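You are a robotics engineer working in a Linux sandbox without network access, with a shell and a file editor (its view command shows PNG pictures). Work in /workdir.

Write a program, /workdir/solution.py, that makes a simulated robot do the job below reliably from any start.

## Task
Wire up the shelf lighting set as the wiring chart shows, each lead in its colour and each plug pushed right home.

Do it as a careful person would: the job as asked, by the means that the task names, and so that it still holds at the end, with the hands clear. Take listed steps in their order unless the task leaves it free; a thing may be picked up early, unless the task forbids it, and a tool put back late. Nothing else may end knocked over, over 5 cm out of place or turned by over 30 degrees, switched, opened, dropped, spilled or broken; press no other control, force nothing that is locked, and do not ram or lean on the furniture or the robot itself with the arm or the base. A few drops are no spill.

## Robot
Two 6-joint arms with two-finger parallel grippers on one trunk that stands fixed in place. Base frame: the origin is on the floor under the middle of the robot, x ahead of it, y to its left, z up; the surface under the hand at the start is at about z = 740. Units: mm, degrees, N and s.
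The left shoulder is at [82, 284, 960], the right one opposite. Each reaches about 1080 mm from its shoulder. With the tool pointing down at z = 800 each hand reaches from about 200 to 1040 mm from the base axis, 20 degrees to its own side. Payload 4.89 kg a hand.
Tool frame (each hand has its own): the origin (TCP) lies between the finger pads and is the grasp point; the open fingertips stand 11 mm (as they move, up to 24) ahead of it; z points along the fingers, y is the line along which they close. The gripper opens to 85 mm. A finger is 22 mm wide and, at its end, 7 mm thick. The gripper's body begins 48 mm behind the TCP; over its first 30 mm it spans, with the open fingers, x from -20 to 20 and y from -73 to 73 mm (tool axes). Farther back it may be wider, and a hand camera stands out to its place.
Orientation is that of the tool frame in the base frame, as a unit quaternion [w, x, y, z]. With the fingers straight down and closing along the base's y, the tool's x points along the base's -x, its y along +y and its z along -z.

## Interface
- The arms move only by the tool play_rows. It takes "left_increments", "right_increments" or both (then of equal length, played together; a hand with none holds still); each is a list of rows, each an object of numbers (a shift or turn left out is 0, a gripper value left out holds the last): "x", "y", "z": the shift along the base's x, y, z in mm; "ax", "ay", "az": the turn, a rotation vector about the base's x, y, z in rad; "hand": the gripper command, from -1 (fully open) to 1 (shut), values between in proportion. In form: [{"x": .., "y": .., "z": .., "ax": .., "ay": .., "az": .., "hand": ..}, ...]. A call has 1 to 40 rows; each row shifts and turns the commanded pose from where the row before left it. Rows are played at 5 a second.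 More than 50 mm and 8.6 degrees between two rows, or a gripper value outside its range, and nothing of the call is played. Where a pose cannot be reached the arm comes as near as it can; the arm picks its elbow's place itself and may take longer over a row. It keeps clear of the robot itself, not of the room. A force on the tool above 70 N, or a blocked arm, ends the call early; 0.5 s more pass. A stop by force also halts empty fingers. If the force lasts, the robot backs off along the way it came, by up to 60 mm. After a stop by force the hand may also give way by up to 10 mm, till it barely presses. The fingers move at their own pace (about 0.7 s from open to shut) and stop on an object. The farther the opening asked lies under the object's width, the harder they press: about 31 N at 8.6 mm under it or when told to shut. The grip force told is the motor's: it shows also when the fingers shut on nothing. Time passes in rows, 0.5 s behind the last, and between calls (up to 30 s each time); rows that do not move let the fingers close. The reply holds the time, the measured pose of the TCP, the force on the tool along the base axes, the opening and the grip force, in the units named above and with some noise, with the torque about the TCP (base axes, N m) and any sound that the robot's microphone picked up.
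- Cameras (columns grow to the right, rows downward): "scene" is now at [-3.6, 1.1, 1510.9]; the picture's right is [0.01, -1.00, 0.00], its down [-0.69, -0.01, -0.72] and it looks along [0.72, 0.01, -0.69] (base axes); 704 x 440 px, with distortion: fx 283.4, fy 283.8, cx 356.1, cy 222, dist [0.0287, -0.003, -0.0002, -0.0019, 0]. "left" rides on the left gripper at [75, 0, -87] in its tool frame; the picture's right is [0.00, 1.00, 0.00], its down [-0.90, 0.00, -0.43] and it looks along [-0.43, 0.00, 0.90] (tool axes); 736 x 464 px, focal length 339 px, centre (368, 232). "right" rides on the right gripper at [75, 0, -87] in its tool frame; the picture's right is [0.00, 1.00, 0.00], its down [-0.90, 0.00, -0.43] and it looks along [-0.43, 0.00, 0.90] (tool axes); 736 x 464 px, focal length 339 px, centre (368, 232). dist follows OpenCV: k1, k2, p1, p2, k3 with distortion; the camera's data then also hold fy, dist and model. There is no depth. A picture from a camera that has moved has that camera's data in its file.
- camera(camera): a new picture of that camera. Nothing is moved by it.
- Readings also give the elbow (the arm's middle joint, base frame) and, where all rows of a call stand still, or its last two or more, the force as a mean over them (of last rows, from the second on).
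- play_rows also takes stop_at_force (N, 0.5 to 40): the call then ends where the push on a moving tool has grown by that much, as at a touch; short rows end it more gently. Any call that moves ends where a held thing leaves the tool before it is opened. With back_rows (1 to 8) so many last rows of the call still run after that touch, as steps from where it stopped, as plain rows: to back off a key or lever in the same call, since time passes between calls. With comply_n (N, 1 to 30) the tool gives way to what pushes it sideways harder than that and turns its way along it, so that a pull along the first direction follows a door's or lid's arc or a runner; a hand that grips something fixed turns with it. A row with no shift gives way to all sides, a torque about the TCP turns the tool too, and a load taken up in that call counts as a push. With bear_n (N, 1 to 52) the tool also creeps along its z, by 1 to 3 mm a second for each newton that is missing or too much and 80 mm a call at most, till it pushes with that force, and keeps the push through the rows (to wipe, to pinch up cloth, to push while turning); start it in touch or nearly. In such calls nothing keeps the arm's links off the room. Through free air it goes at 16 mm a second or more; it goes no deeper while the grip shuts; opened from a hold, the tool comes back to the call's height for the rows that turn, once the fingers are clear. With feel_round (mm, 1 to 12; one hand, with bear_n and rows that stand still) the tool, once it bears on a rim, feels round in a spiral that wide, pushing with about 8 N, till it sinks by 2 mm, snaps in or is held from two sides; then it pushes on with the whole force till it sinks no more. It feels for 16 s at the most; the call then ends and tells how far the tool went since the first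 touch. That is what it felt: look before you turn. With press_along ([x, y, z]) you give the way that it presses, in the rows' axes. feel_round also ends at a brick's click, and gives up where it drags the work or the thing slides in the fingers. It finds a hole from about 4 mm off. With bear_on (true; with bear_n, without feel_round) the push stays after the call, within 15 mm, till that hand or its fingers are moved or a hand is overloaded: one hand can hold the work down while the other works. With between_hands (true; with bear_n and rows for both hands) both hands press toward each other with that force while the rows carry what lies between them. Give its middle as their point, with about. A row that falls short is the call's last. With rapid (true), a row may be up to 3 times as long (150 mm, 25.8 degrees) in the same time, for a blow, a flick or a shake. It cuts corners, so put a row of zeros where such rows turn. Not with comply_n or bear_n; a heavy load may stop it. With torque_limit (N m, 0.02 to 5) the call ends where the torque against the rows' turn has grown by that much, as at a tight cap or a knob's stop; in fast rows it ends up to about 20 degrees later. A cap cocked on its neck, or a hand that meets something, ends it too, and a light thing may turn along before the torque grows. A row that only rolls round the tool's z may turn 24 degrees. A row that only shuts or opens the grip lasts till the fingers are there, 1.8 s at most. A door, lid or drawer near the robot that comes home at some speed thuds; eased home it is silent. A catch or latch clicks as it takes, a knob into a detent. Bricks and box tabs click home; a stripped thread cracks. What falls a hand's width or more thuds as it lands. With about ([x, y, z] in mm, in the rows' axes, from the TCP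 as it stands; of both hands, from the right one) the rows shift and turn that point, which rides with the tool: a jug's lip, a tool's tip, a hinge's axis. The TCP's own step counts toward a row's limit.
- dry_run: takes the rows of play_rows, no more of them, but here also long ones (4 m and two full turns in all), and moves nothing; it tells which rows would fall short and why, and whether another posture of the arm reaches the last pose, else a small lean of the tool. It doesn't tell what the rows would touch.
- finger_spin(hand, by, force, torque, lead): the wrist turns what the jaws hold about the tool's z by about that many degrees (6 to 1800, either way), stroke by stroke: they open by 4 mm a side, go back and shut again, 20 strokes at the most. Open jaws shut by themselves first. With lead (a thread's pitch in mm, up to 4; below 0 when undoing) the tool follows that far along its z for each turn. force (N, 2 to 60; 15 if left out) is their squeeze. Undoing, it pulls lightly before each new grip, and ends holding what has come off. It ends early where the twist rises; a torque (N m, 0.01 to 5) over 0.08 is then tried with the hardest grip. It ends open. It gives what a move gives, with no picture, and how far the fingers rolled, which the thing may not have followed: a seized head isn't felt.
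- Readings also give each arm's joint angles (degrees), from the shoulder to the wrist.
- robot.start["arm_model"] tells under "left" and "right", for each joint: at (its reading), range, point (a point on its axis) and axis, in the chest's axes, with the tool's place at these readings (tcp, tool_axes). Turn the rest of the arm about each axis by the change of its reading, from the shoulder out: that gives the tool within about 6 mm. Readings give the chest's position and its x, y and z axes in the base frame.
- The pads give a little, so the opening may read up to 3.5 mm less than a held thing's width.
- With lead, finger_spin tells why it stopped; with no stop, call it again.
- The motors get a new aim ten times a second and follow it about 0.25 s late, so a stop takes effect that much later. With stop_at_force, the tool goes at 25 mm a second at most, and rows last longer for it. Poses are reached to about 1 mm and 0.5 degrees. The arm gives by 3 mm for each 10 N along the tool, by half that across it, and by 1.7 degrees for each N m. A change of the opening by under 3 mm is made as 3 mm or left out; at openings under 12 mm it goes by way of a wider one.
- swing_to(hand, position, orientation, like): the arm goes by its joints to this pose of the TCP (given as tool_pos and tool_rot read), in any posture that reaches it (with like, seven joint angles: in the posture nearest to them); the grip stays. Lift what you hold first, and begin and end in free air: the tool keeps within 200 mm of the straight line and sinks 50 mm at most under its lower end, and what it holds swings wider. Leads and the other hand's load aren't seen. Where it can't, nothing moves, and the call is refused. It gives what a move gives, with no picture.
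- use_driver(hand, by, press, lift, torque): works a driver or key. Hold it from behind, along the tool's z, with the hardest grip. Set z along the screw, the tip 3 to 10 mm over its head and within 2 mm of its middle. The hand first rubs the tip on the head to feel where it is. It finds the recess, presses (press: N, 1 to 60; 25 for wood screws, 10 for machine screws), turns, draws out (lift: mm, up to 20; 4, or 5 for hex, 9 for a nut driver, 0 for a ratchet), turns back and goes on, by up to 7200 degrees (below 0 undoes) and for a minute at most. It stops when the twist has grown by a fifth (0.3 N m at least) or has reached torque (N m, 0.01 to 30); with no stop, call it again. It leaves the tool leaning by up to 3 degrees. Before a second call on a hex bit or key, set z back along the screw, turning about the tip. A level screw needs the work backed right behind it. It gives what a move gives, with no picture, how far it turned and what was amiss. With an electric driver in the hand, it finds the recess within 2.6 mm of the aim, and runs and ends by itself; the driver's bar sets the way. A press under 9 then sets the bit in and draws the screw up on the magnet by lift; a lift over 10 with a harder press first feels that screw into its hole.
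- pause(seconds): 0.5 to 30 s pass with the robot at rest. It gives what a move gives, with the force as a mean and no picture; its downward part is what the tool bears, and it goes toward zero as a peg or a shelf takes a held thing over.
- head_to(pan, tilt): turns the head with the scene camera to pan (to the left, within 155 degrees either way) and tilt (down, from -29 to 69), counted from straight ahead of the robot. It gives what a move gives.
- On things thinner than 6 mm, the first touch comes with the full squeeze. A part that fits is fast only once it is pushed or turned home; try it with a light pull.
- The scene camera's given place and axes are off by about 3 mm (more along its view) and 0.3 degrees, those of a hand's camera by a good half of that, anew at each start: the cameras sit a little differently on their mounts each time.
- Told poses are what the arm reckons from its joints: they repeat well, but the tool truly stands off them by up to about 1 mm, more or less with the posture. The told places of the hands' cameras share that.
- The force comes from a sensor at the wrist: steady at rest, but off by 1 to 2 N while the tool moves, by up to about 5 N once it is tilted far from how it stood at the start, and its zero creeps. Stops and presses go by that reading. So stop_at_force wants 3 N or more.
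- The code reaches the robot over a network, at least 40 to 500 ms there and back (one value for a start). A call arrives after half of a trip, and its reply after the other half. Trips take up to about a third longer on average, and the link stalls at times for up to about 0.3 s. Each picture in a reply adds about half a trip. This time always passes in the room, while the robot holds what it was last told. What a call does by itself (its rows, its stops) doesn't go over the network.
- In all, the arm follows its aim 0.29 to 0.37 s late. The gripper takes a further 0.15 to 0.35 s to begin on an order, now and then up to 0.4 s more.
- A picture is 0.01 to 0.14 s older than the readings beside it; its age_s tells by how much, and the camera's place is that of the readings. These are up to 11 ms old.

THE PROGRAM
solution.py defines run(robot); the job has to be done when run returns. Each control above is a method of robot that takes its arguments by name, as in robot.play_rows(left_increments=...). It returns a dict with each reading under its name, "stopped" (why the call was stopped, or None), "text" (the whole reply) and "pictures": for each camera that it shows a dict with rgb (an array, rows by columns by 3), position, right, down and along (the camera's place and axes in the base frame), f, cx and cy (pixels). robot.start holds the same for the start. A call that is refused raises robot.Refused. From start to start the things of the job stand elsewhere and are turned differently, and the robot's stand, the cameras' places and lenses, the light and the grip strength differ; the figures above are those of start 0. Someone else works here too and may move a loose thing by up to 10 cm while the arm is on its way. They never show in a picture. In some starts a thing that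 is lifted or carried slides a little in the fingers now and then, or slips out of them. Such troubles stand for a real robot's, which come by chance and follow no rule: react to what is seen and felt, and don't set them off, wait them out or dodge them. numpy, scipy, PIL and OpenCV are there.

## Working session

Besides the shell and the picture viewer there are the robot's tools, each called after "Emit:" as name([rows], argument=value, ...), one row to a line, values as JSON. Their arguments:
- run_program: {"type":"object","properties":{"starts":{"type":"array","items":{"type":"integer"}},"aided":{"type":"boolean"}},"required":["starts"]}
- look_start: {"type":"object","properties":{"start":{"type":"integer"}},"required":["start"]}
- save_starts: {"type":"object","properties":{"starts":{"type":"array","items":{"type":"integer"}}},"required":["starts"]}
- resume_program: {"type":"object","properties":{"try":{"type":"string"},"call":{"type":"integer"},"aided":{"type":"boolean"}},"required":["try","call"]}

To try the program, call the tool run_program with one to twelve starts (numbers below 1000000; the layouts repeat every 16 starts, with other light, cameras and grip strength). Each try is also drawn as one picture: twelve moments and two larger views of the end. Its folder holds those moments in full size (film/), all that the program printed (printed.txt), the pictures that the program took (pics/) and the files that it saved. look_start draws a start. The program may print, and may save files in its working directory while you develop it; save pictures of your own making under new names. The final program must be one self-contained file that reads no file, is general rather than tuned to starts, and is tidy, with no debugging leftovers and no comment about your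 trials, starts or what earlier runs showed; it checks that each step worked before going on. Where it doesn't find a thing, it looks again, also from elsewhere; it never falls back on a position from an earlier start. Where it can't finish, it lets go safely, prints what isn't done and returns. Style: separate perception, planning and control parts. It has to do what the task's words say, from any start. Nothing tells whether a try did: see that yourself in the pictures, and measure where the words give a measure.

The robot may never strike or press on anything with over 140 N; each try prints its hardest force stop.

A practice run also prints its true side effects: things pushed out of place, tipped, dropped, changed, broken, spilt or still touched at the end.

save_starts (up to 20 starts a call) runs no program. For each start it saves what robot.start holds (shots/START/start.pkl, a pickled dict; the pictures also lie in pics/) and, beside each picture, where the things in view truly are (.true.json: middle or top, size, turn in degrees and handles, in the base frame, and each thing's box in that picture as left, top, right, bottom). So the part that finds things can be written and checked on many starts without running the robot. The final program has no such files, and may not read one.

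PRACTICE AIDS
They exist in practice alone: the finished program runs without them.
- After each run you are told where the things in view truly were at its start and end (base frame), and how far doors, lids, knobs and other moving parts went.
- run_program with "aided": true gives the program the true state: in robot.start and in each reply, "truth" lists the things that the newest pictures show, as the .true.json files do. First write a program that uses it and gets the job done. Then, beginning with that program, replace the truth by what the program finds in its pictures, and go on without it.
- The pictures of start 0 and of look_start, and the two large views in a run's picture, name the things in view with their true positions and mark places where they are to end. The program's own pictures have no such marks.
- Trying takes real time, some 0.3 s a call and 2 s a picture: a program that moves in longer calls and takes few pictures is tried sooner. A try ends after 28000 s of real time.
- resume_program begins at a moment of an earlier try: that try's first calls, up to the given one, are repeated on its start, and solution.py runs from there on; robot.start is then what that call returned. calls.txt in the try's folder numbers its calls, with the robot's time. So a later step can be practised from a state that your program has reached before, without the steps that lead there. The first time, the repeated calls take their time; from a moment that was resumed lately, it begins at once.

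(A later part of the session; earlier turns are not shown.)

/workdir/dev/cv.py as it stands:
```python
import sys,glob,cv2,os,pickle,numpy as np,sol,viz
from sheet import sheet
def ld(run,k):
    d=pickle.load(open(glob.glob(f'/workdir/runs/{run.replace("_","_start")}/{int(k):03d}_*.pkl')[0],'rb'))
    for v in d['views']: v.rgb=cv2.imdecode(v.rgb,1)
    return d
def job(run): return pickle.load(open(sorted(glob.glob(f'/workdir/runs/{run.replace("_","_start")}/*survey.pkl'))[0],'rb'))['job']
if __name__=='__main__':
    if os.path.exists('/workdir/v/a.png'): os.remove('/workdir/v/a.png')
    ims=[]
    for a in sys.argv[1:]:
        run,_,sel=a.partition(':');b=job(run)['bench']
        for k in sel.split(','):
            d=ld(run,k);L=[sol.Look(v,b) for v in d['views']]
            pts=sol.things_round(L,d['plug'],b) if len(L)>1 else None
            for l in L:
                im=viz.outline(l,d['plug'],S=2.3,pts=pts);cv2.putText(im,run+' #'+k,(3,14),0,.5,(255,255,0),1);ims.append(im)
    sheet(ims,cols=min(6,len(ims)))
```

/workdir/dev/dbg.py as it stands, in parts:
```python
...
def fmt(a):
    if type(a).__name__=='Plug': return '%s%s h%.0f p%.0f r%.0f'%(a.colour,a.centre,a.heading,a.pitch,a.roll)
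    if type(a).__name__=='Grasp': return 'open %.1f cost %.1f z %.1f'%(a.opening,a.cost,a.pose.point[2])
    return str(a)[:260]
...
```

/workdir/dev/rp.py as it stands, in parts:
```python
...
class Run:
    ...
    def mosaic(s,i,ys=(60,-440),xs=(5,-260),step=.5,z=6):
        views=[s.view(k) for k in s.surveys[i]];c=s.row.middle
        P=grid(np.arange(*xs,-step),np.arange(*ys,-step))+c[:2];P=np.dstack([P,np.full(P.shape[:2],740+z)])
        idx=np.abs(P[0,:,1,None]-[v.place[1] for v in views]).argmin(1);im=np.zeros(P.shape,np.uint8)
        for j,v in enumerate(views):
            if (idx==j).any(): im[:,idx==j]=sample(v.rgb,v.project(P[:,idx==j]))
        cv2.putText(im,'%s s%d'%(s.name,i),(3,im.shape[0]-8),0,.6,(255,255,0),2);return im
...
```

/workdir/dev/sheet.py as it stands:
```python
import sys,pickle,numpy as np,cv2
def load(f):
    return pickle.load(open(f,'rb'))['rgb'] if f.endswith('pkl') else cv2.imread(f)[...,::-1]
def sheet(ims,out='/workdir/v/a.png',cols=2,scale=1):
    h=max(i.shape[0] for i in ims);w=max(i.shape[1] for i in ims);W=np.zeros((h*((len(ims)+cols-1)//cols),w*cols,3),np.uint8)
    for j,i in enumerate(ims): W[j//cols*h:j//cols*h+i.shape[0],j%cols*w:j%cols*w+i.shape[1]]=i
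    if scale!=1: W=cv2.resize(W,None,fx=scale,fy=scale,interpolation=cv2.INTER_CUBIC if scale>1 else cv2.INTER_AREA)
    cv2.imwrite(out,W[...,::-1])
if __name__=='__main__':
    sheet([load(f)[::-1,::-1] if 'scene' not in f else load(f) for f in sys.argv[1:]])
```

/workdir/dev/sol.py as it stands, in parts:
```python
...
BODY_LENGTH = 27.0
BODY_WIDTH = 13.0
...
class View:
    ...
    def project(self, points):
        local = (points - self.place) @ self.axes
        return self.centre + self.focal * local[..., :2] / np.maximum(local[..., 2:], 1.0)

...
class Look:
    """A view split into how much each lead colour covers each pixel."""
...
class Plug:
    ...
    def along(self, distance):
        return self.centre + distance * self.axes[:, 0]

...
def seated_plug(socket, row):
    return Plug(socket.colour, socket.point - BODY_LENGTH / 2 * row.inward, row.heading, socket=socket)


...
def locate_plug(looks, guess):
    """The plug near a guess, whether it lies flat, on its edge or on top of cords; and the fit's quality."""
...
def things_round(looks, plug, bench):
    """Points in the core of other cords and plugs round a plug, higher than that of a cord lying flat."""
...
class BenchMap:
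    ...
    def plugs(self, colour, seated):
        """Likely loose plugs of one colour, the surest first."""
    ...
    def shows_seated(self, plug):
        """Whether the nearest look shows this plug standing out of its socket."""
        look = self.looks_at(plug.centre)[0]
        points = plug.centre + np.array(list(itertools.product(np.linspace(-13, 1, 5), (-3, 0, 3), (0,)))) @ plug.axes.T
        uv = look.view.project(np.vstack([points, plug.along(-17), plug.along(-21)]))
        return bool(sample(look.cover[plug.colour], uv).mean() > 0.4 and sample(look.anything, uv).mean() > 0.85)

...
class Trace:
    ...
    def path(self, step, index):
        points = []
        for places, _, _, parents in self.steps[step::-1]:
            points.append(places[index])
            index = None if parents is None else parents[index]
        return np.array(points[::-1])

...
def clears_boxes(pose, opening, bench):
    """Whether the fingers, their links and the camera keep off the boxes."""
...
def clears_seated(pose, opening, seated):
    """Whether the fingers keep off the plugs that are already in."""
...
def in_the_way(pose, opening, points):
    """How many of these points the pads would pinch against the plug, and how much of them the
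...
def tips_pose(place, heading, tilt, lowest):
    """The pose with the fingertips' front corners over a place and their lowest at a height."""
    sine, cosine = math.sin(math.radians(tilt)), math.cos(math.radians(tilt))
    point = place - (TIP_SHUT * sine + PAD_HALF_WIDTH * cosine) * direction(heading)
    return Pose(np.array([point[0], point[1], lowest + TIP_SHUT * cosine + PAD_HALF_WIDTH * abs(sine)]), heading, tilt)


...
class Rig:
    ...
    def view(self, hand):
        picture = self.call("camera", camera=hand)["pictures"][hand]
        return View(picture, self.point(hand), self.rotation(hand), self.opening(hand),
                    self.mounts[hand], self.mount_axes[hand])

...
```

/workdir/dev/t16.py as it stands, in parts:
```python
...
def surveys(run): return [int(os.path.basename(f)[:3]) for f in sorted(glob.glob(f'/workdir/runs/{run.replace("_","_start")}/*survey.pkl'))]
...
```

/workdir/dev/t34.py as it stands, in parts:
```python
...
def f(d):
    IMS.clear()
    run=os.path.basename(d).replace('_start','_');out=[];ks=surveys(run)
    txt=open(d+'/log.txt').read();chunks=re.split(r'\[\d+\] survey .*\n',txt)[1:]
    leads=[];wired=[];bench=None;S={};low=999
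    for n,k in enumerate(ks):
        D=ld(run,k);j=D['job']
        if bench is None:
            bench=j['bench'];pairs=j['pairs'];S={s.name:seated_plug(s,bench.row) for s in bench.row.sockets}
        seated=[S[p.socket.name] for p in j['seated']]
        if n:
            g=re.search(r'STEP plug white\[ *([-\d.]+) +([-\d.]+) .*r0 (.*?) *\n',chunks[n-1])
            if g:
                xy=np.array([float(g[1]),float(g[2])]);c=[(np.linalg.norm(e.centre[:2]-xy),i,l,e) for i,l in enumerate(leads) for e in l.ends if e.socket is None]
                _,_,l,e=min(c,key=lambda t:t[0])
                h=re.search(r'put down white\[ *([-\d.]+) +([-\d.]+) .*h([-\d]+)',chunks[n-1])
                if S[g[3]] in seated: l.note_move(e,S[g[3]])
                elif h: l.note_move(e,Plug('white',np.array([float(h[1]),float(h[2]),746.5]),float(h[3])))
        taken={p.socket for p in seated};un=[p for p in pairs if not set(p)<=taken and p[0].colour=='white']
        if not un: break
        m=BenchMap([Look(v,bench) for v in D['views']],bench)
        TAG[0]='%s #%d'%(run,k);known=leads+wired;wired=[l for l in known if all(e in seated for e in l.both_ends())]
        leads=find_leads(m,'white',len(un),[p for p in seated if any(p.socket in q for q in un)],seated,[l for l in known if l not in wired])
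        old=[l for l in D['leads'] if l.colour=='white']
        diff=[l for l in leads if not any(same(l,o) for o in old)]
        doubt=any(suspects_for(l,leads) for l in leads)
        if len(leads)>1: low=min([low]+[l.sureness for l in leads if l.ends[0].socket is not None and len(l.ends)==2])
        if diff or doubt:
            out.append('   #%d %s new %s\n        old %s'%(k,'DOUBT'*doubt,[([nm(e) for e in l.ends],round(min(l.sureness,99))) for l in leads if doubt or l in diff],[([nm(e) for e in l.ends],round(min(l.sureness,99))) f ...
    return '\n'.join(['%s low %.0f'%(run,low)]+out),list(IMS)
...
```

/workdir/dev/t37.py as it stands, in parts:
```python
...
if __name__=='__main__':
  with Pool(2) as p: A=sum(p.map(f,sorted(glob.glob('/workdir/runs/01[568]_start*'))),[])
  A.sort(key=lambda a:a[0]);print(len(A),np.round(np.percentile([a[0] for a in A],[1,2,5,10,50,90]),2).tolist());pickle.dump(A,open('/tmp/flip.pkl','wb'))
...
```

Emit:
run_program(starts=[200,201,202,203,204,205,206,207])

```text
start 200: the program ran to its end; ended at 1809 s after 1111 calls; force stops 0; side effects: none; picture: runs/026_start200/film.png
truly, at the start (base frame, mm): red lead middle [773.0, 192.0, 743.0]; red plug middle [767.0, 451.0, 746.0], turned -1.0 degrees; red plug middle [782.0, -68.0, 746.0], turned -179.0 degrees; yellow lead middle [747.0, 85.0, 743.0]; yellow plug middle [754.0, 348.0, 746.0], turned -3.0 degrees; yellow plug middle [751.0, -178.0, 746.0], turned 180.0 degrees; blue lead middle [760.0, 109.0, 744.0]; blue plug middle [810.0, 360.0, 746.0], turned -12.0 degrees; blue plug middle [681.0, -134.0, 746.0], turned 168.0 degrees; white lead middle [653.0, 14.0, 743.0]; white plug middle [640.0, 275.0, 746.0], turned 3.0 degrees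; white plug middle [667.0, -247.0, 746.0], turned -177.0 degrees; white lead middle [723.0, -51.0, 743.0]; white plug middle [712.0, 205.0, 746.0], turned -11.0 degrees; white plug middle [722.0, -310.0, 746.0], turned -176.0 degrees; white lead middle [766.0, -92.0, 743.0]
truly, at the end (base frame, mm): red lead middle [760.0, 300.0, 749.0]; red plug middle [881.0, 425.0, 764.0], turned -90.0 degrees; red plug middle [881.0, 155.0, 764.0], turned -90.0 degrees; yellow lead middle [757.0, 239.0, 749.0]; yellow plug middle [883.0, 335.0, 764.0], turned -90.0 degrees; yellow plug middle [883.0, 120.0, 764.0], turned -90.0 degrees; blue lead middle [771.0, 145.0, 749.0]; blue plug middle [883.0, 245.0, 764.0], turned -90.0 degrees; blue plug middle [883.0, 85.0, 764.0], turned 91.0 degrees; white lead middle [770.0, -113.0, 749.0]; white plug middle [881.0, 50.0, 764.0], turned -90.0 degrees; white plug middle [881.0, -278.0, 764.0], turned -90.0 degrees; white lead middle [784.0, 5.0, 752.0]; white plug middle [881.0, 15.0, 764.0], turned -90.0 degrees; white plug middle [881.0, -130.0, 764.0], turned -90.0 degrees; white lead middle [824.0, -134.0, 753.0]
Trying anew with the blue plug for DIM: there is no room for the fingers.
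Trying anew with the blue plug for DIM: the cord was caught or slipped.
Trying anew with the blue plug for DIM: there is no room for the fingers.
Trying anew with the blue plug for DIM: the cord was caught or slipped.
Trying anew with the blue plug for DIM: there is no room for the fingers.
Trying anew with the blue plug for DIM: the cord was caught or slipped.
Trying anew with the blue plug for DIM: there is no room for the fingers.
Trying anew with the blue plug for DIM: the cord was caught or slipped.
Trying anew with the blue plug for DIM: there is no room for the fingers.
Trying anew with the yellow plug for SENSE: there is no room for the fingers.
Trying anew with the blue plug for DIM: the cord was caught or slipped.
Trying anew with the yellow plug for SENSE: the fingers met something beside the plug.
Trying anew with the blue plug for DIM: the plug slipped out of the fingers.
Trying anew with the blue plug for DIM: the fingers didn't shut on the plug alone.
Done: white lead from channel 1 to LIGHT C.
Done: white lead from channel 2 to LIGHT A.
Done: white lead from channel 3 to LIGHT D.
Done: white lead from channel 4 to LIGHT B.
Done: red lead from POWER to DRIVER.
Done: yellow lead from SENSE to SENSOR.
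Done: blue lead from DIM to DIMMER.

start 201: the program ran to its end; ended at 1284 s after 801 calls; force stops 0; side effects: none; picture: runs/026_start201/film.png
truly, at the start (base frame, mm): red lead middle [709.0, 219.0, 743.0]; red plug middle [733.0, 478.0, 746.0], turned -5.0 degrees; red plug middle [684.0, -41.0, 746.0], turned 175.0 degrees; yellow lead middle [784.0, 100.0, 744.0]; yellow plug middle [720.0, 355.0, 750.0], turned 18.0 degrees; yellow plug middle [825.0, -159.0, 746.0], turned -176.0 degrees; blue lead middle [783.0, 52.0, 743.0]; blue plug middle [779.0, 310.0, 746.0], turned 18.0 degrees; blue plug middle [788.0, -208.0, 746.0], turned -179.0 degrees; white lead middle [643.0, 11.0, 743.0]; white plug middle [655.0, 272.0, 746.0], turned -3.0 degrees; white plug middle [631.0, -250.0, 746.0], turned 177.0 degrees; white lead middle [712.0, -82.0, 743.0]; white plug middle [718.0, 179.0, 748.0], turned -3.0 degrees; white plug middle [709.0, -343.0, 746.0], turned 179.0 degrees; white lead middle [838.0, 14.0, 743.0]
truly, at the end (base frame, mm): red lead middle [758.0, 293.0, 750.0]; red plug middle [881.0, 155.0, 764.0], turned -90.0 degrees; yellow lead middle [767.0, 267.0, 753.0]; yellow plug middle [883.0, 335.0, 764.0], turned -90.0 degrees; yellow plug middle [883.0, 120.0, 764.0], turned 101.0 degrees; blue lead middle [768.0, 216.0, 751.0]; blue plug middle [884.0, 245.0, 764.0], turned -90.0 degrees; blue plug middle [883.0, 85.0, 764.0], turned -104.0 degrees; white lead middle [761.0, -11.0, 750.0]; white plug middle [881.0, 15.0, 764.0], turned -90.0 degrees; white plug middle [881.0, -130.0, 764.0], turned -90.0 degrees; white lead middle [776.0, -177.0, 749.0]; white plug middle [881.0, -352.0, 764.0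], turned -90.0 degrees; white lead middle [791.0, -90.0, 747.0]; white plug middle [881.0, 50.0, 764.0], turned -90.0 degrees; white plug middle [881.0, -278.0, 764.0], turned -90.0 degrees
Done: white lead from channel 1 to LIGHT C.
Done: white lead from channel 2 to LIGHT A.
Done: white lead from channel 3 to LIGHT D.
Done: white lead from channel 4 to LIGHT B.
Done: red lead from POWER to DRIVER.
Done: yellow lead from SENSE to SENSOR.
Done: blue lead from DIM to DIMMER.

start 202: the program ran to its end; ended at 1423 s after 750 calls; force stops 0; side effects: none; picture: runs/026_start202/film.png
truly, at the start (base frame, mm): red lead middle [638.0, 56.0, 743.0]; red plug middle [653.0, 317.0, 746.0], turned -4.0 degrees; red plug middle [624.0, -205.0, 746.0], turned 177.0 degrees; yellow lead middle [696.0, -31.0, 743.0]; yellow plug middle [744.0, 221.0, 746.0], turned -8.0 degrees; yellow plug middle [691.0, -290.0, 746.0], turned 172.0 degrees; blue lead middle [826.0, -76.0, 743.0]; blue plug middle [838.0, 185.0, 746.0], turned -4.0 degrees; blue plug middle [804.0, -336.0, 746.0], turned 179.0 degrees; white lead middle [647.0, -88.0, 743.0]; white plug middle [676.0, 172.0, 746.0], turned -9.0 degrees; white plug middle [630.0, -347.0, 746.0], turned 174.0 degrees; white lead middle [727.0, -26.0, 743.0]; white plug middle [701.0, 234.0, 746.0], turned 6.0 degrees; white plug middle [755.0, -286.0, 749.0], turned -173.0 degrees; white lead middle [753.0, -199.0, 743.0]
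truly, at the end (base frame, mm): red lead middle [758.0, 194.0, 749.0]; red plug middle [881.0, 325.0, 763.0], turned -90.0 degrees; red plug middle [881.0, 55.0, 764.0], turned -90.0 degrees; yellow lead middle [757.0, 137.0, 750.0]; yellow plug middle [883.0, 235.0, 764.0], turned -90.0 degrees; yellow plug middle [883.0, 20.0, 764.0], turned -90.0 degrees; blue lead middle [768.0, 102.0, 749.0]; blue plug middle [883.0, 145.0, 764.0], turned -90.0 degrees; blue plug middle [883.0, -15.0, 764.0], turned 135.0 degrees; white lead middle [770.0, -219.0, 751.0]; white plug middle [881.0, -50.0, 764.0], turned -90.0 degrees; white plug middle [881.0, -378.0, 764.0], turned -90.0 degrees; white lead middle [795.0, -82.0, 752.0]; white plug middle [881.0, -85.0, 764.0], turned -90.0 degrees; white plug middle [881.0, -230.0, 764.0], turned -90.0 degrees; white lead middle [785.0, -262.0, 748.0]
Done: white lead from channel 1 to LIGHT C.
Done: white lead from channel 2 to LIGHT A.
Done: white lead from channel 3 to LIGHT D.
Done: white lead from channel 4 to LIGHT B.
Done: red lead from POWER to DRIVER.
Done: yellow lead from SENSE to SENSOR.
Done: blue lead from DIM to DIMMER.

start 203: the program ran to its end; ended at 1332 s after 845 calls; force stops 0; side effects: none; picture: runs/026_start203/film.png
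truly, at the start (base frame, mm): red lead middle [665.0, 126.0, 743.0]; red plug middle [667.0, 387.0, 746.0], turned 0.0 degrees; red plug middle [664.0, -135.0, 746.0], turned 180.0 degrees; yellow lead middle [847.0, 61.0, 743.0]; yellow plug middle [845.0, 325.0, 746.0], turned 1.0 degrees; yellow plug middle [849.0, -202.0, 746.0], turned 180.0 degrees; blue lead middle [752.0, 143.0, 743.0]; blue plug middle [729.0, 405.0, 746.0], turned 9.0 degrees; blue plug middle [791.0, -115.0, 746.0], turned -174.0 degrees; white lead middle [706.0, 36.0, 743.0]; white plug middle [653.0, 291.0, 747.0], turned 12.0 degrees; white plug middle [746.0, -220.0, 746.0], turned -174.0 degrees; white lead middle [706.0, -93.0, 744.0]; white plug middle [699.0, 166.0, 746.0], turned 7.0 degrees; white plug middle [712.0, -352.0, 746.0], turned -173.0 degrees; white lead middle [768.0, -88.0, 743.0]
truly, at the end (base frame, mm): red lead middle [758.0, 294.0, 750.0]; red plug middle [881.0, 426.0, 764.0], turned -90.0 degrees; red plug middle [881.0, 155.0, 764.0], turned -90.0 degrees; yellow lead middle [767.0, 202.0, 748.0]; yellow plug middle [883.0, 335.0, 764.0], turned -90.0 degrees; yellow plug middle [883.0, 120.0, 764.0], turned -90.0 degrees; blue lead middle [756.0, 179.0, 749.0]; blue plug middle [883.0, 246.0, 764.0], turned -90.0 degrees; blue plug middle [883.0, 85.0, 764.0], turned -90.0 degrees; white lead middle [779.0, -46.0, 750.0]; white plug middle [881.0, 15.0, 764.0], turned -90.0 degrees; white plug middle [881.0, -130.0, 764.0], turned -90.0 degrees; white lead middle [775.0, -179.0, 751.0]; white plug middle [881.0, -20.0, 764.0], turned -90.0 degrees; white plug middle [881.0, -352.0, 764.0], turned -90.0 degrees; white lead middle [785.0, -76.0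, 749.0]
Trying anew with the white plug for channel 1: there is no room for the fingers.
Done: white lead from channel 1 to LIGHT C.
Done: white lead from channel 2 to LIGHT A.
Done: white lead from channel 3 to LIGHT D.
Done: white lead from channel 4 to LIGHT B.
Done: red lead from POWER to DRIVER.
Done: yellow lead from SENSE to SENSOR.
Done: blue lead from DIM to DIMMER.

start 204: the program ran to its end; ended at 1266 s after 794 calls; force stops 0; side effects: none; picture: runs/026_start204/film.png
truly, at the start (base frame, mm): red lead middle [687.0, 126.0, 743.0]; red plug middle [700.0, 386.0, 746.0], turned -4.0 degrees; red plug middle [668.0, -133.0, 746.0], turned 180.0 degrees; yellow lead middle [815.0, 33.0, 743.0]; yellow plug middle [842.0, 295.0, 746.0], turned -5.0 degrees; yellow plug middle [788.0, -229.0, 746.0], turned 174.0 degrees; blue lead middle [869.0, 103.0, 743.0]; blue plug middle [856.0, 366.0, 746.0], turned 3.0 degrees; blue plug middle [883.0, -160.0, 746.0], turned -177.0 degrees; white lead middle [630.0, -27.0, 743.0]; white plug middle [624.0, 235.0, 746.0], turned 1.0 degrees; white plug middle [635.0, -288.0, 746.0], turned -179.0 degrees; white lead middle [669.0, 56.0, 743.0]; white plug middle [658.0, 315.0, 746.0], turned 3.0 degrees; white plug middle [681.0, -200.0, 746.0], turned 170.0 degrees; white lead middle [751.0, -86.0, 743.0]
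truly, at the end (base frame, mm): red lead middle [758.0, 292.0, 751.0]; red plug middle [881.0, 425.0, 764.0], turned -90.0 degrees; red plug middle [881.0, 155.0, 764.0], turned -90.0 degrees; yellow lead middle [762.0, 255.0, 750.0]; yellow plug middle [883.0, 335.0, 764.0], turned -90.0 degrees; yellow plug middle [884.0, 120.0, 764.0], turned -89.0 degrees; blue lead middle [796.0, 97.0, 754.0]; blue plug middle [883.0, 245.0, 764.0], turned -156.0 degrees; blue plug middle [883.0, 85.0, 764.0], turned -90.0 degrees; white lead middle [768.0, -117.0, 751.0]; white plug middle [881.0, 50.0, 764.0], turned -90.0 degrees; white plug middle [881.0, -278.0, 764.0], turned -90.0 degrees; white lead middle [783.0, 13.0, 753.0]; white plug middle [881.0, 15.0, 764.0], turned -90.0 degrees; white plug middle [881.0, -130.0, 764.0], turned -91.0 degrees; white lead middle [781.0, -168.0, 748.0]
Done: white lead from channel 1 to LIGHT C.
Done: white lead from channel 2 to LIGHT A.
Done: white lead from channel 3 to LIGHT D.
Done: white lead from channel 4 to LIGHT B.
Done: red lead from POWER to DRIVER.
Done: yellow lead from SENSE to SENSOR.
Done: blue lead from DIM to DIMMER.

start 205: the program ran to its end; ended at 1611 s after 794 calls; force stops 0; side effects: none; picture: runs/026_start205/film.png
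truly, at the start (base frame, mm): red lead middle [671.0, 409.0, 743.0]; red plug middle [658.0, 670.0, 746.0], turned 3.0 degrees; red plug middle [684.0, 148.0, 746.0], turned -177.0 degrees; yellow lead middle [825.0, 411.0, 743.0]; yellow plug middle [768.0, 666.0, 746.0], turned 9.0 degrees; yellow plug middle [887.0, 157.0, 747.0], turned -177.0 degrees; blue lead middle [872.0, 236.0, 743.0]; blue plug middle [863.0, 500.0, 746.0], turned 2.0 degrees; blue plug middle [882.0, -26.0, 746.0], turned -177.0 degrees; white lead middle [656.0, 219.0, 743.0]; white plug middle [643.0, 480.0, 746.0], turned 3.0 degrees; white plug middle [669.0, -42.0, 746.0], turned -177.0 degrees; white lead middle [815.0, 270.0, 743.0]; white plug middle [821.0, 531.0, 746.0], turned 1.0 degrees; white plug middle [811.0, 9.0, 746.0], turned 179.0 degrees; white lead middle [771.0, 153.0, 743.0]
truly, at the end (base frame, mm): red lead middle [758.0, 492.0, 750.0]; red plug middle [881.0, 625.0, 764.0], turned -90.0 degrees; red plug middle [881.0, 355.0, 764.0], turned -90.0 degrees; yellow lead middle [759.0, 450.0, 749.0]; yellow plug middle [883.0, 535.0, 764.0], turned -90.0 degrees; yellow plug middle [883.0, 320.0, 764.0], turned -90.0 degrees; blue lead middle [769.0, 419.0, 752.0]; blue plug middle [883.0, 445.0, 764.0], turned -90.0 degrees; blue plug middle [883.0, 285.0, 764.0], turned 10.0 degrees; white lead middle [768.0, 81.0, 751.0]; white plug middle [881.0, 250.0, 764.0], turned -90.0 degrees; white plug middle [881.0, -78.0, 764.0], turned -90.0 degrees; white lead middle [764.0, 94.0, 750.0]; white plug middle [881.0, 145.0, 764.0], turned -90.0 degrees; white plug middle [881.0, -4.0, 764.0], turned -90.0 degrees; white lead middle [776.0, 32.0, 753.0]
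Done: white lead from channel 1 to LIGHT C.
Done: white lead from channel 2 to LIGHT A.
Done: white lead from channel 3 to LIGHT D.
Done: white lead from channel 4 to LIGHT B.
Done: red lead from POWER to DRIVER.
Done: yellow lead from SENSE to SENSOR.
Done: blue lead from DIM to DIMMER.

start 206: the program ran to its end; ended at 1591 s after 758 calls; force stops 0; side effects: none; picture: runs/026_start206/film.png
truly, at the start (base frame, mm): red lead middle [664.0, 207.0, 743.0]; red plug middle [665.0, 468.0, 746.0], turned 0.0 degrees; red plug middle [663.0, -54.0, 746.0], turned 180.0 degrees; yellow lead middle [792.0, 128.0, 743.0]; yellow plug middle [843.0, 385.0, 746.0], turned -8.0 degrees; yellow plug middle [740.0, -130.0, 746.0], turned 168.0 degrees; blue lead middle [813.0, 74.0, 743.0]; blue plug middle [794.0, 331.0, 746.0], turned -4.0 degrees; blue plug middle [877.0, -178.0, 746.0], turned -177.0 degrees; white lead middle [640.0, -46.0, 743.0]; white plug middle [648.0, 215.0, 746.0], turned -2.0 degrees; white plug middle [631.0, -307.0, 746.0], turned 178.0 degrees; white lead middle [752.0, 53.0, 743.0]; white plug middle [761.0, 314.0, 746.0], turned -1.0 degrees; white plug middle [744.0, -208.0, 746.0], turned 178.0 degrees; white lead middle [760.0, -13.0, 744.0]
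truly, at the end (base frame, mm): red lead middle [758.0, 294.0, 750.0]; red plug middle [881.0, 425.0, 764.0], turned -90.0 degrees; red plug middle [881.0, 155.0, 764.0], turned -90.0 degrees; yellow lead middle [765.0, 259.0, 751.0]; yellow plug middle [883.0, 335.0, 764.0], turned -90.0 degrees; yellow plug middle [883.0, 120.0, 764.0], turned -90.0 degrees; blue lead middle [760.0, 205.0, 753.0]; blue plug middle [883.0, 245.0, 764.0], turned -90.0 degrees; blue plug middle [883.0, 85.0, 764.0], turned 90.0 degrees; white lead middle [771.0, 4.0, 750.0]; white plug middle [881.0, 15.0, 764.0], turned -90.0 degrees; white plug middle [881.0, -130.0, 764.0], turned -90.0 degrees; white lead middle [784.0, -85.0, 751.0]; white plug middle [881.0, 50.0, 764.0], turned -90.0 degrees; white plug middle [881.0, -278.0, 764.0], turned -90.0 degrees; white lead middle [772.0, -181.0, 748.0]
Done: white lead from channel 1 to LIGHT C.
Done: white lead from channel 2 to LIGHT A.
Done: white lead from channel 3 to LIGHT D.
Done: white lead from channel 4 to LIGHT B.
Done: red lead from POWER to DRIVER.
Done: yellow lead from SENSE to SENSOR.
Done: blue lead from DIM to DIMMER.

start 207: the program ran to its end; ended at 1399 s after 776 calls; force stops 0; side effects: none; picture: runs/026_start207/film.png
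truly, at the start (base frame, mm): red lead middle [681.0, 43.0, 743.0]; red plug middle [676.0, 305.0, 746.0], turned 1.0 degrees; red plug middle [686.0, -218.0, 746.0], turned -179.0 degrees; yellow lead middle [786.0, 116.0, 743.0]; yellow plug middle [835.0, 375.0, 746.0], turned -11.0 degrees; yellow plug middle [738.0, -143.0, 746.0], turned 169.0 degrees; blue lead middle [792.0, -7.0, 743.0]; blue plug middle [853.0, 249.0, 746.0], turned -13.0 degrees; blue plug middle [732.0, -263.0, 746.0], turned 164.0 degrees; white lead middle [646.0, -122.0, 743.0]; white plug middle [628.0, 139.0, 746.0], turned 4.0 degrees; white plug middle [665.0, -382.0, 746.0], turned -176.0 degrees; white lead middle [711.0, -122.0, 743.0]; white plug middle [700.0, 139.0, 746.0], turned 3.0 degrees; white plug middle [723.0, -384.0, 746.0], turned -174.0 degrees; white lead middle [872.0, -253.0, 743.0]
truly, at the end (base frame, mm): red lead middle [759.0, 196.0, 749.0]; red plug middle [881.0, 325.0, 764.0], turned -90.0 degrees; red plug middle [881.0, 55.0, 764.0], turned -90.0 degrees; yellow lead middle [755.0, 140.0, 749.0]; yellow plug middle [883.0, 235.0, 764.0], turned -90.0 degrees; yellow plug middle [883.0, 20.0, 764.0], turned -90.0 degrees; blue lead middle [754.0, 94.0, 753.0]; blue plug middle [883.0, 145.0, 764.0], turned -90.0 degrees; blue plug middle [884.0, -15.0, 764.0], turned 90.0 degrees; white lead middle [776.0, -198.0, 750.0]; white plug middle [881.0, -50.0, 764.0], turned -90.0 degrees; white plug middle [881.0, -378.0, 764.0], turned -90.0 degrees; white lead middle [784.0, -89.0, 750.0]; white plug middle [881.0, -85.0, 764.0], turned -90.0 degrees; white plug middle [881.0, -230.0, 764.0], turned -90.0 degrees; white lead middle [819.0, -298.0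, 748.0]
Done: white lead from channel 1 to LIGHT C.
Done: white lead from channel 2 to LIGHT A.
Done: white lead from channel 3 to LIGHT D.
Done: white lead from channel 4 to LIGHT B.
Done: red lead from POWER to DRIVER.
Done: yellow lead from SENSE to SENSOR.
Done: blue lead from DIM to DIMMER.
```

```bash
cd /workdir/dev; cat > t38.py <<'E'
from rp import *
r=Run(sys.argv[1]);print(len(r.surveys))
sheet([r.mosaic(int(i),step=.7,ys=(420,-240),xs=(5,-285)) for i in sys.argv[2].split(',')],cols=2)
E
python t38.py 026_200 9,10,11,13,17,21,22,24
```

```text
32
```

View /workdir/v/a.png

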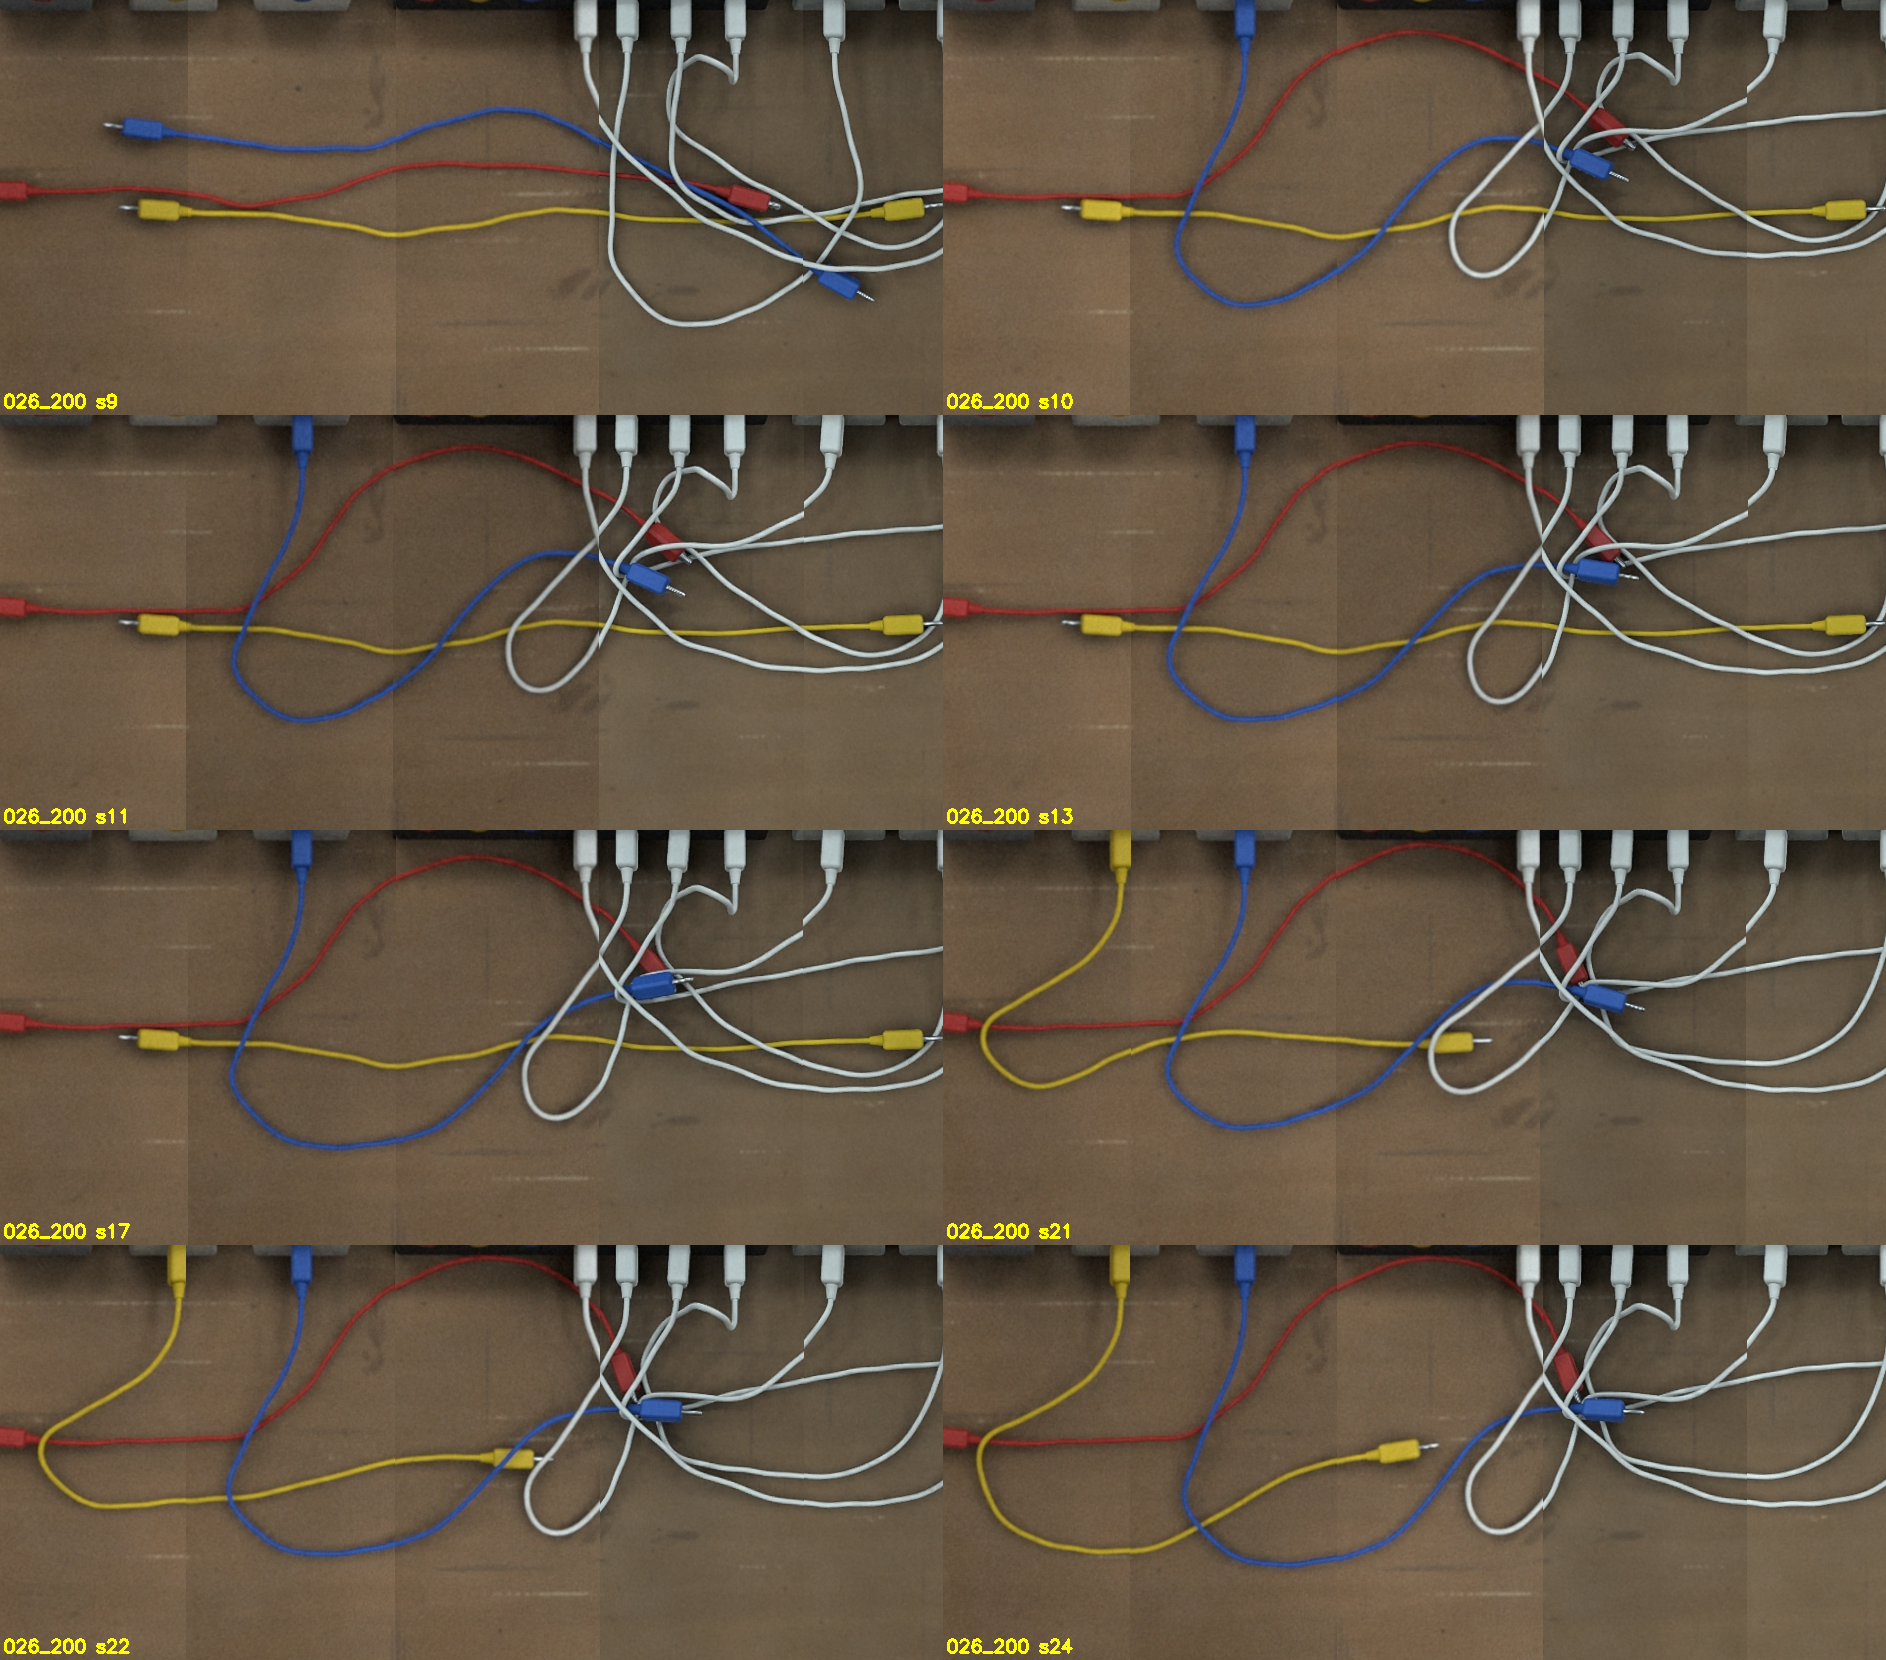

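```bash
cd /workdir/dev; python t38.py 026_200 25,26,27,28,29,30
```

```text
32
```

View /workdir/v/a.png

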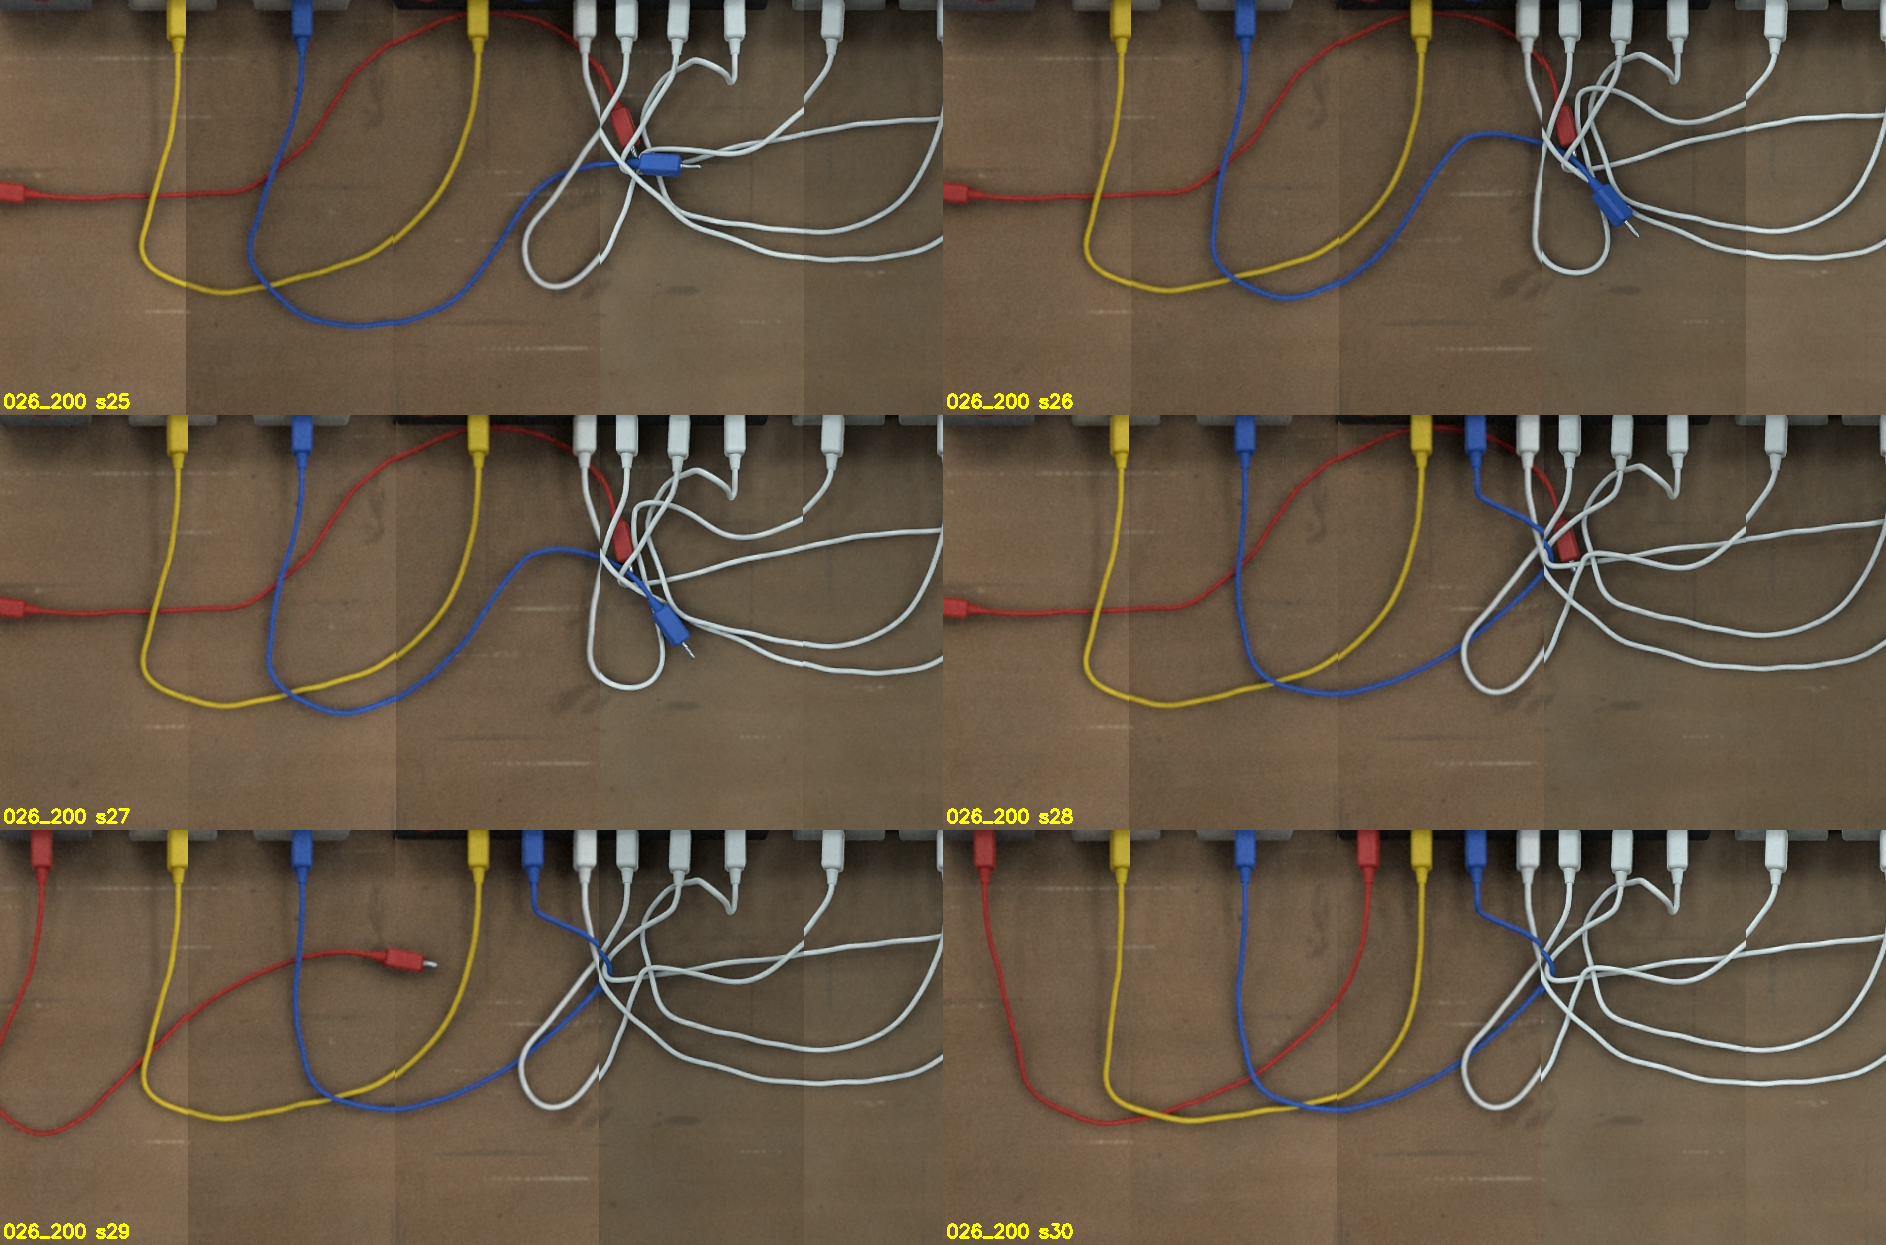

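```bash
cd /workdir/dev; cat > t39.py <<'E'
from t16 import *
from sheet import sheet
import re,rp
def opts(plug,things,seated,bench,setbacks):
    out=[]
    for tilt,setback,play,deep in itertools.product((13,25),setbacks,(9.,3.5),(True,False)):
        lowest=max(plug.centre[2]-BODY_WIDTH/2,bench.z)+(2. if deep else 4.8)
        pose=tips_pose(plug.along(BODY_LENGTH/2-setback),plug.heading,tilt+plug.pitch,lowest);o=plug.width+play
        a,b=in_the_way(pose,o,things)
        if clears_boxes(pose,o,bench) and clears_seated(pose,o,seated): out.append((round(max(a/25,b/110),1),setback))
    return min(out,default=(99,0))
ims=[]
def case(tag,looks,plug,seated,bench):
    things=things_round(looks,plug,bench)
    r=[opts(plug,things,seated,bench,s) for s in ((5.5,3,9,13),(-3,),(-7,),(-10,))]
    print(tag,plug.colour,plug.centre,'p%.0f r%.0f'%(plug.pitch,plug.roll),[x[0] for x in r])
    l=looks[0];uv=l.view.project(plug.centre)
    im=cv2.resize(cv2.getRectSubPix(np.ascontiguousarray(l.view.rgb),(150,150),tuple(map(float,uv))),None,fx=1.5,fy=1.5)
    cv2.putText(im,' '.join(str(x[0]) for x in r),(2,14),0,.5,(255,255,0),1);cv2.putText(im,tag,(2,220),0,.45,(0,255,255),1);ims.append(im)
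for d in sorted(glob.glob('/workdir/runs/01[568]_start*')+glob.glob('/workdir/runs/02[34]_start*')):
    run=os.path.basename(d).replace('_start','_')
    for k in re.findall(r'inspect .*#(\d+)\n.*no room',open(d+'/log.txt').read()):
        k=int(k);j=ld(run,max(s for s in surveys(run) if s<k))['job'];D=ld(run,k)
        case('%s #%d'%(run,k),[Look(v,j['bench']) for v in D['views']],D['plug'],j['seated'],j['bench'])
for name in ('026_200','019_104'):
  r=rp.Run(name)
  for i in range(9,len(r.surveys)-1):
    ks=list(range(r.surveys[i][-1]+1,r.surveys[i+1][0]))
    if len(ks)==3:
        m=r.map(i);seated=[p for p in (seated_plug(s,r.row) for s in r.row.sockets) if m.shows_seated(p)];c=m.plugs('blue',seated)
        if c:
            looks=[Look(r.view(k),r.bench) for k in ks];p,q=locate_plug(looks,c[0])
            if q>.3: case('%s s%d'%(name,i),looks,p,seated,r.bench)
sheet(ims[:48],cols=8)
E
python t39.py | tail -14
```

```text
024_103 #68 blue [807.6 -92.3 746.1] p-1 r2 [2.5, 3.6, 3.5, 2.8]
024_27 #36 white [837.9 222.3 745.3] p-2 r0 [4.8, 4.0, 3.0, 2.2]
024_27 #43 white [ 846.4 -142.1  744. ] p-1 r3 [99, 99, 99, 99]
024_27 #57 white [841.1  56.7 745.3] p-0 r1 [2.2, 1.4, 1.0, 1.0]
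026_200 s10 blue [786.5   3.2 756.2] p8 r6 [1.8, 0.8, 0.7, 0.5]
026_200 s12 blue [791.3  -1.5 753. ] p2 r61 [2.9, 1.8, 1.6, 1.1]
026_200 s14 blue [790.5  -1.6 756.5] p8 r53 [2.6, 1.1, 0.6, 0.7]
026_200 s16 blue [791.8  -0.8 761.1] p16 r45 [3.3, 2.2, 1.4, 0.6]
026_200 s19 blue [783.3  -6.  754.7] p1 r69 [1.2, 0.5, 0.3, 0.2]
026_200 s20 blue [783.6  -5.9 754.4] p0 r68 [7.0, 7.6, 8.0, 9.1]
019_104 s11 blue [786.6  -2.1 754.4] p2 r15 [1.2, 2.8, 4.6, 5.8]
019_104 s15 blue [794.4  -2.4 751.9] p2 r23 [2.6, 1.7, 1.3, 0.9]
019_104 s17 blue [796.6  -2.  754.1] p4 r20 [3.4, 3.1, 1.9, 2.7]
019_104 s20 blue [804.6   0.9 748.8] p-0 r62 [10.0, 5.9, 3.3, 1.9]
```

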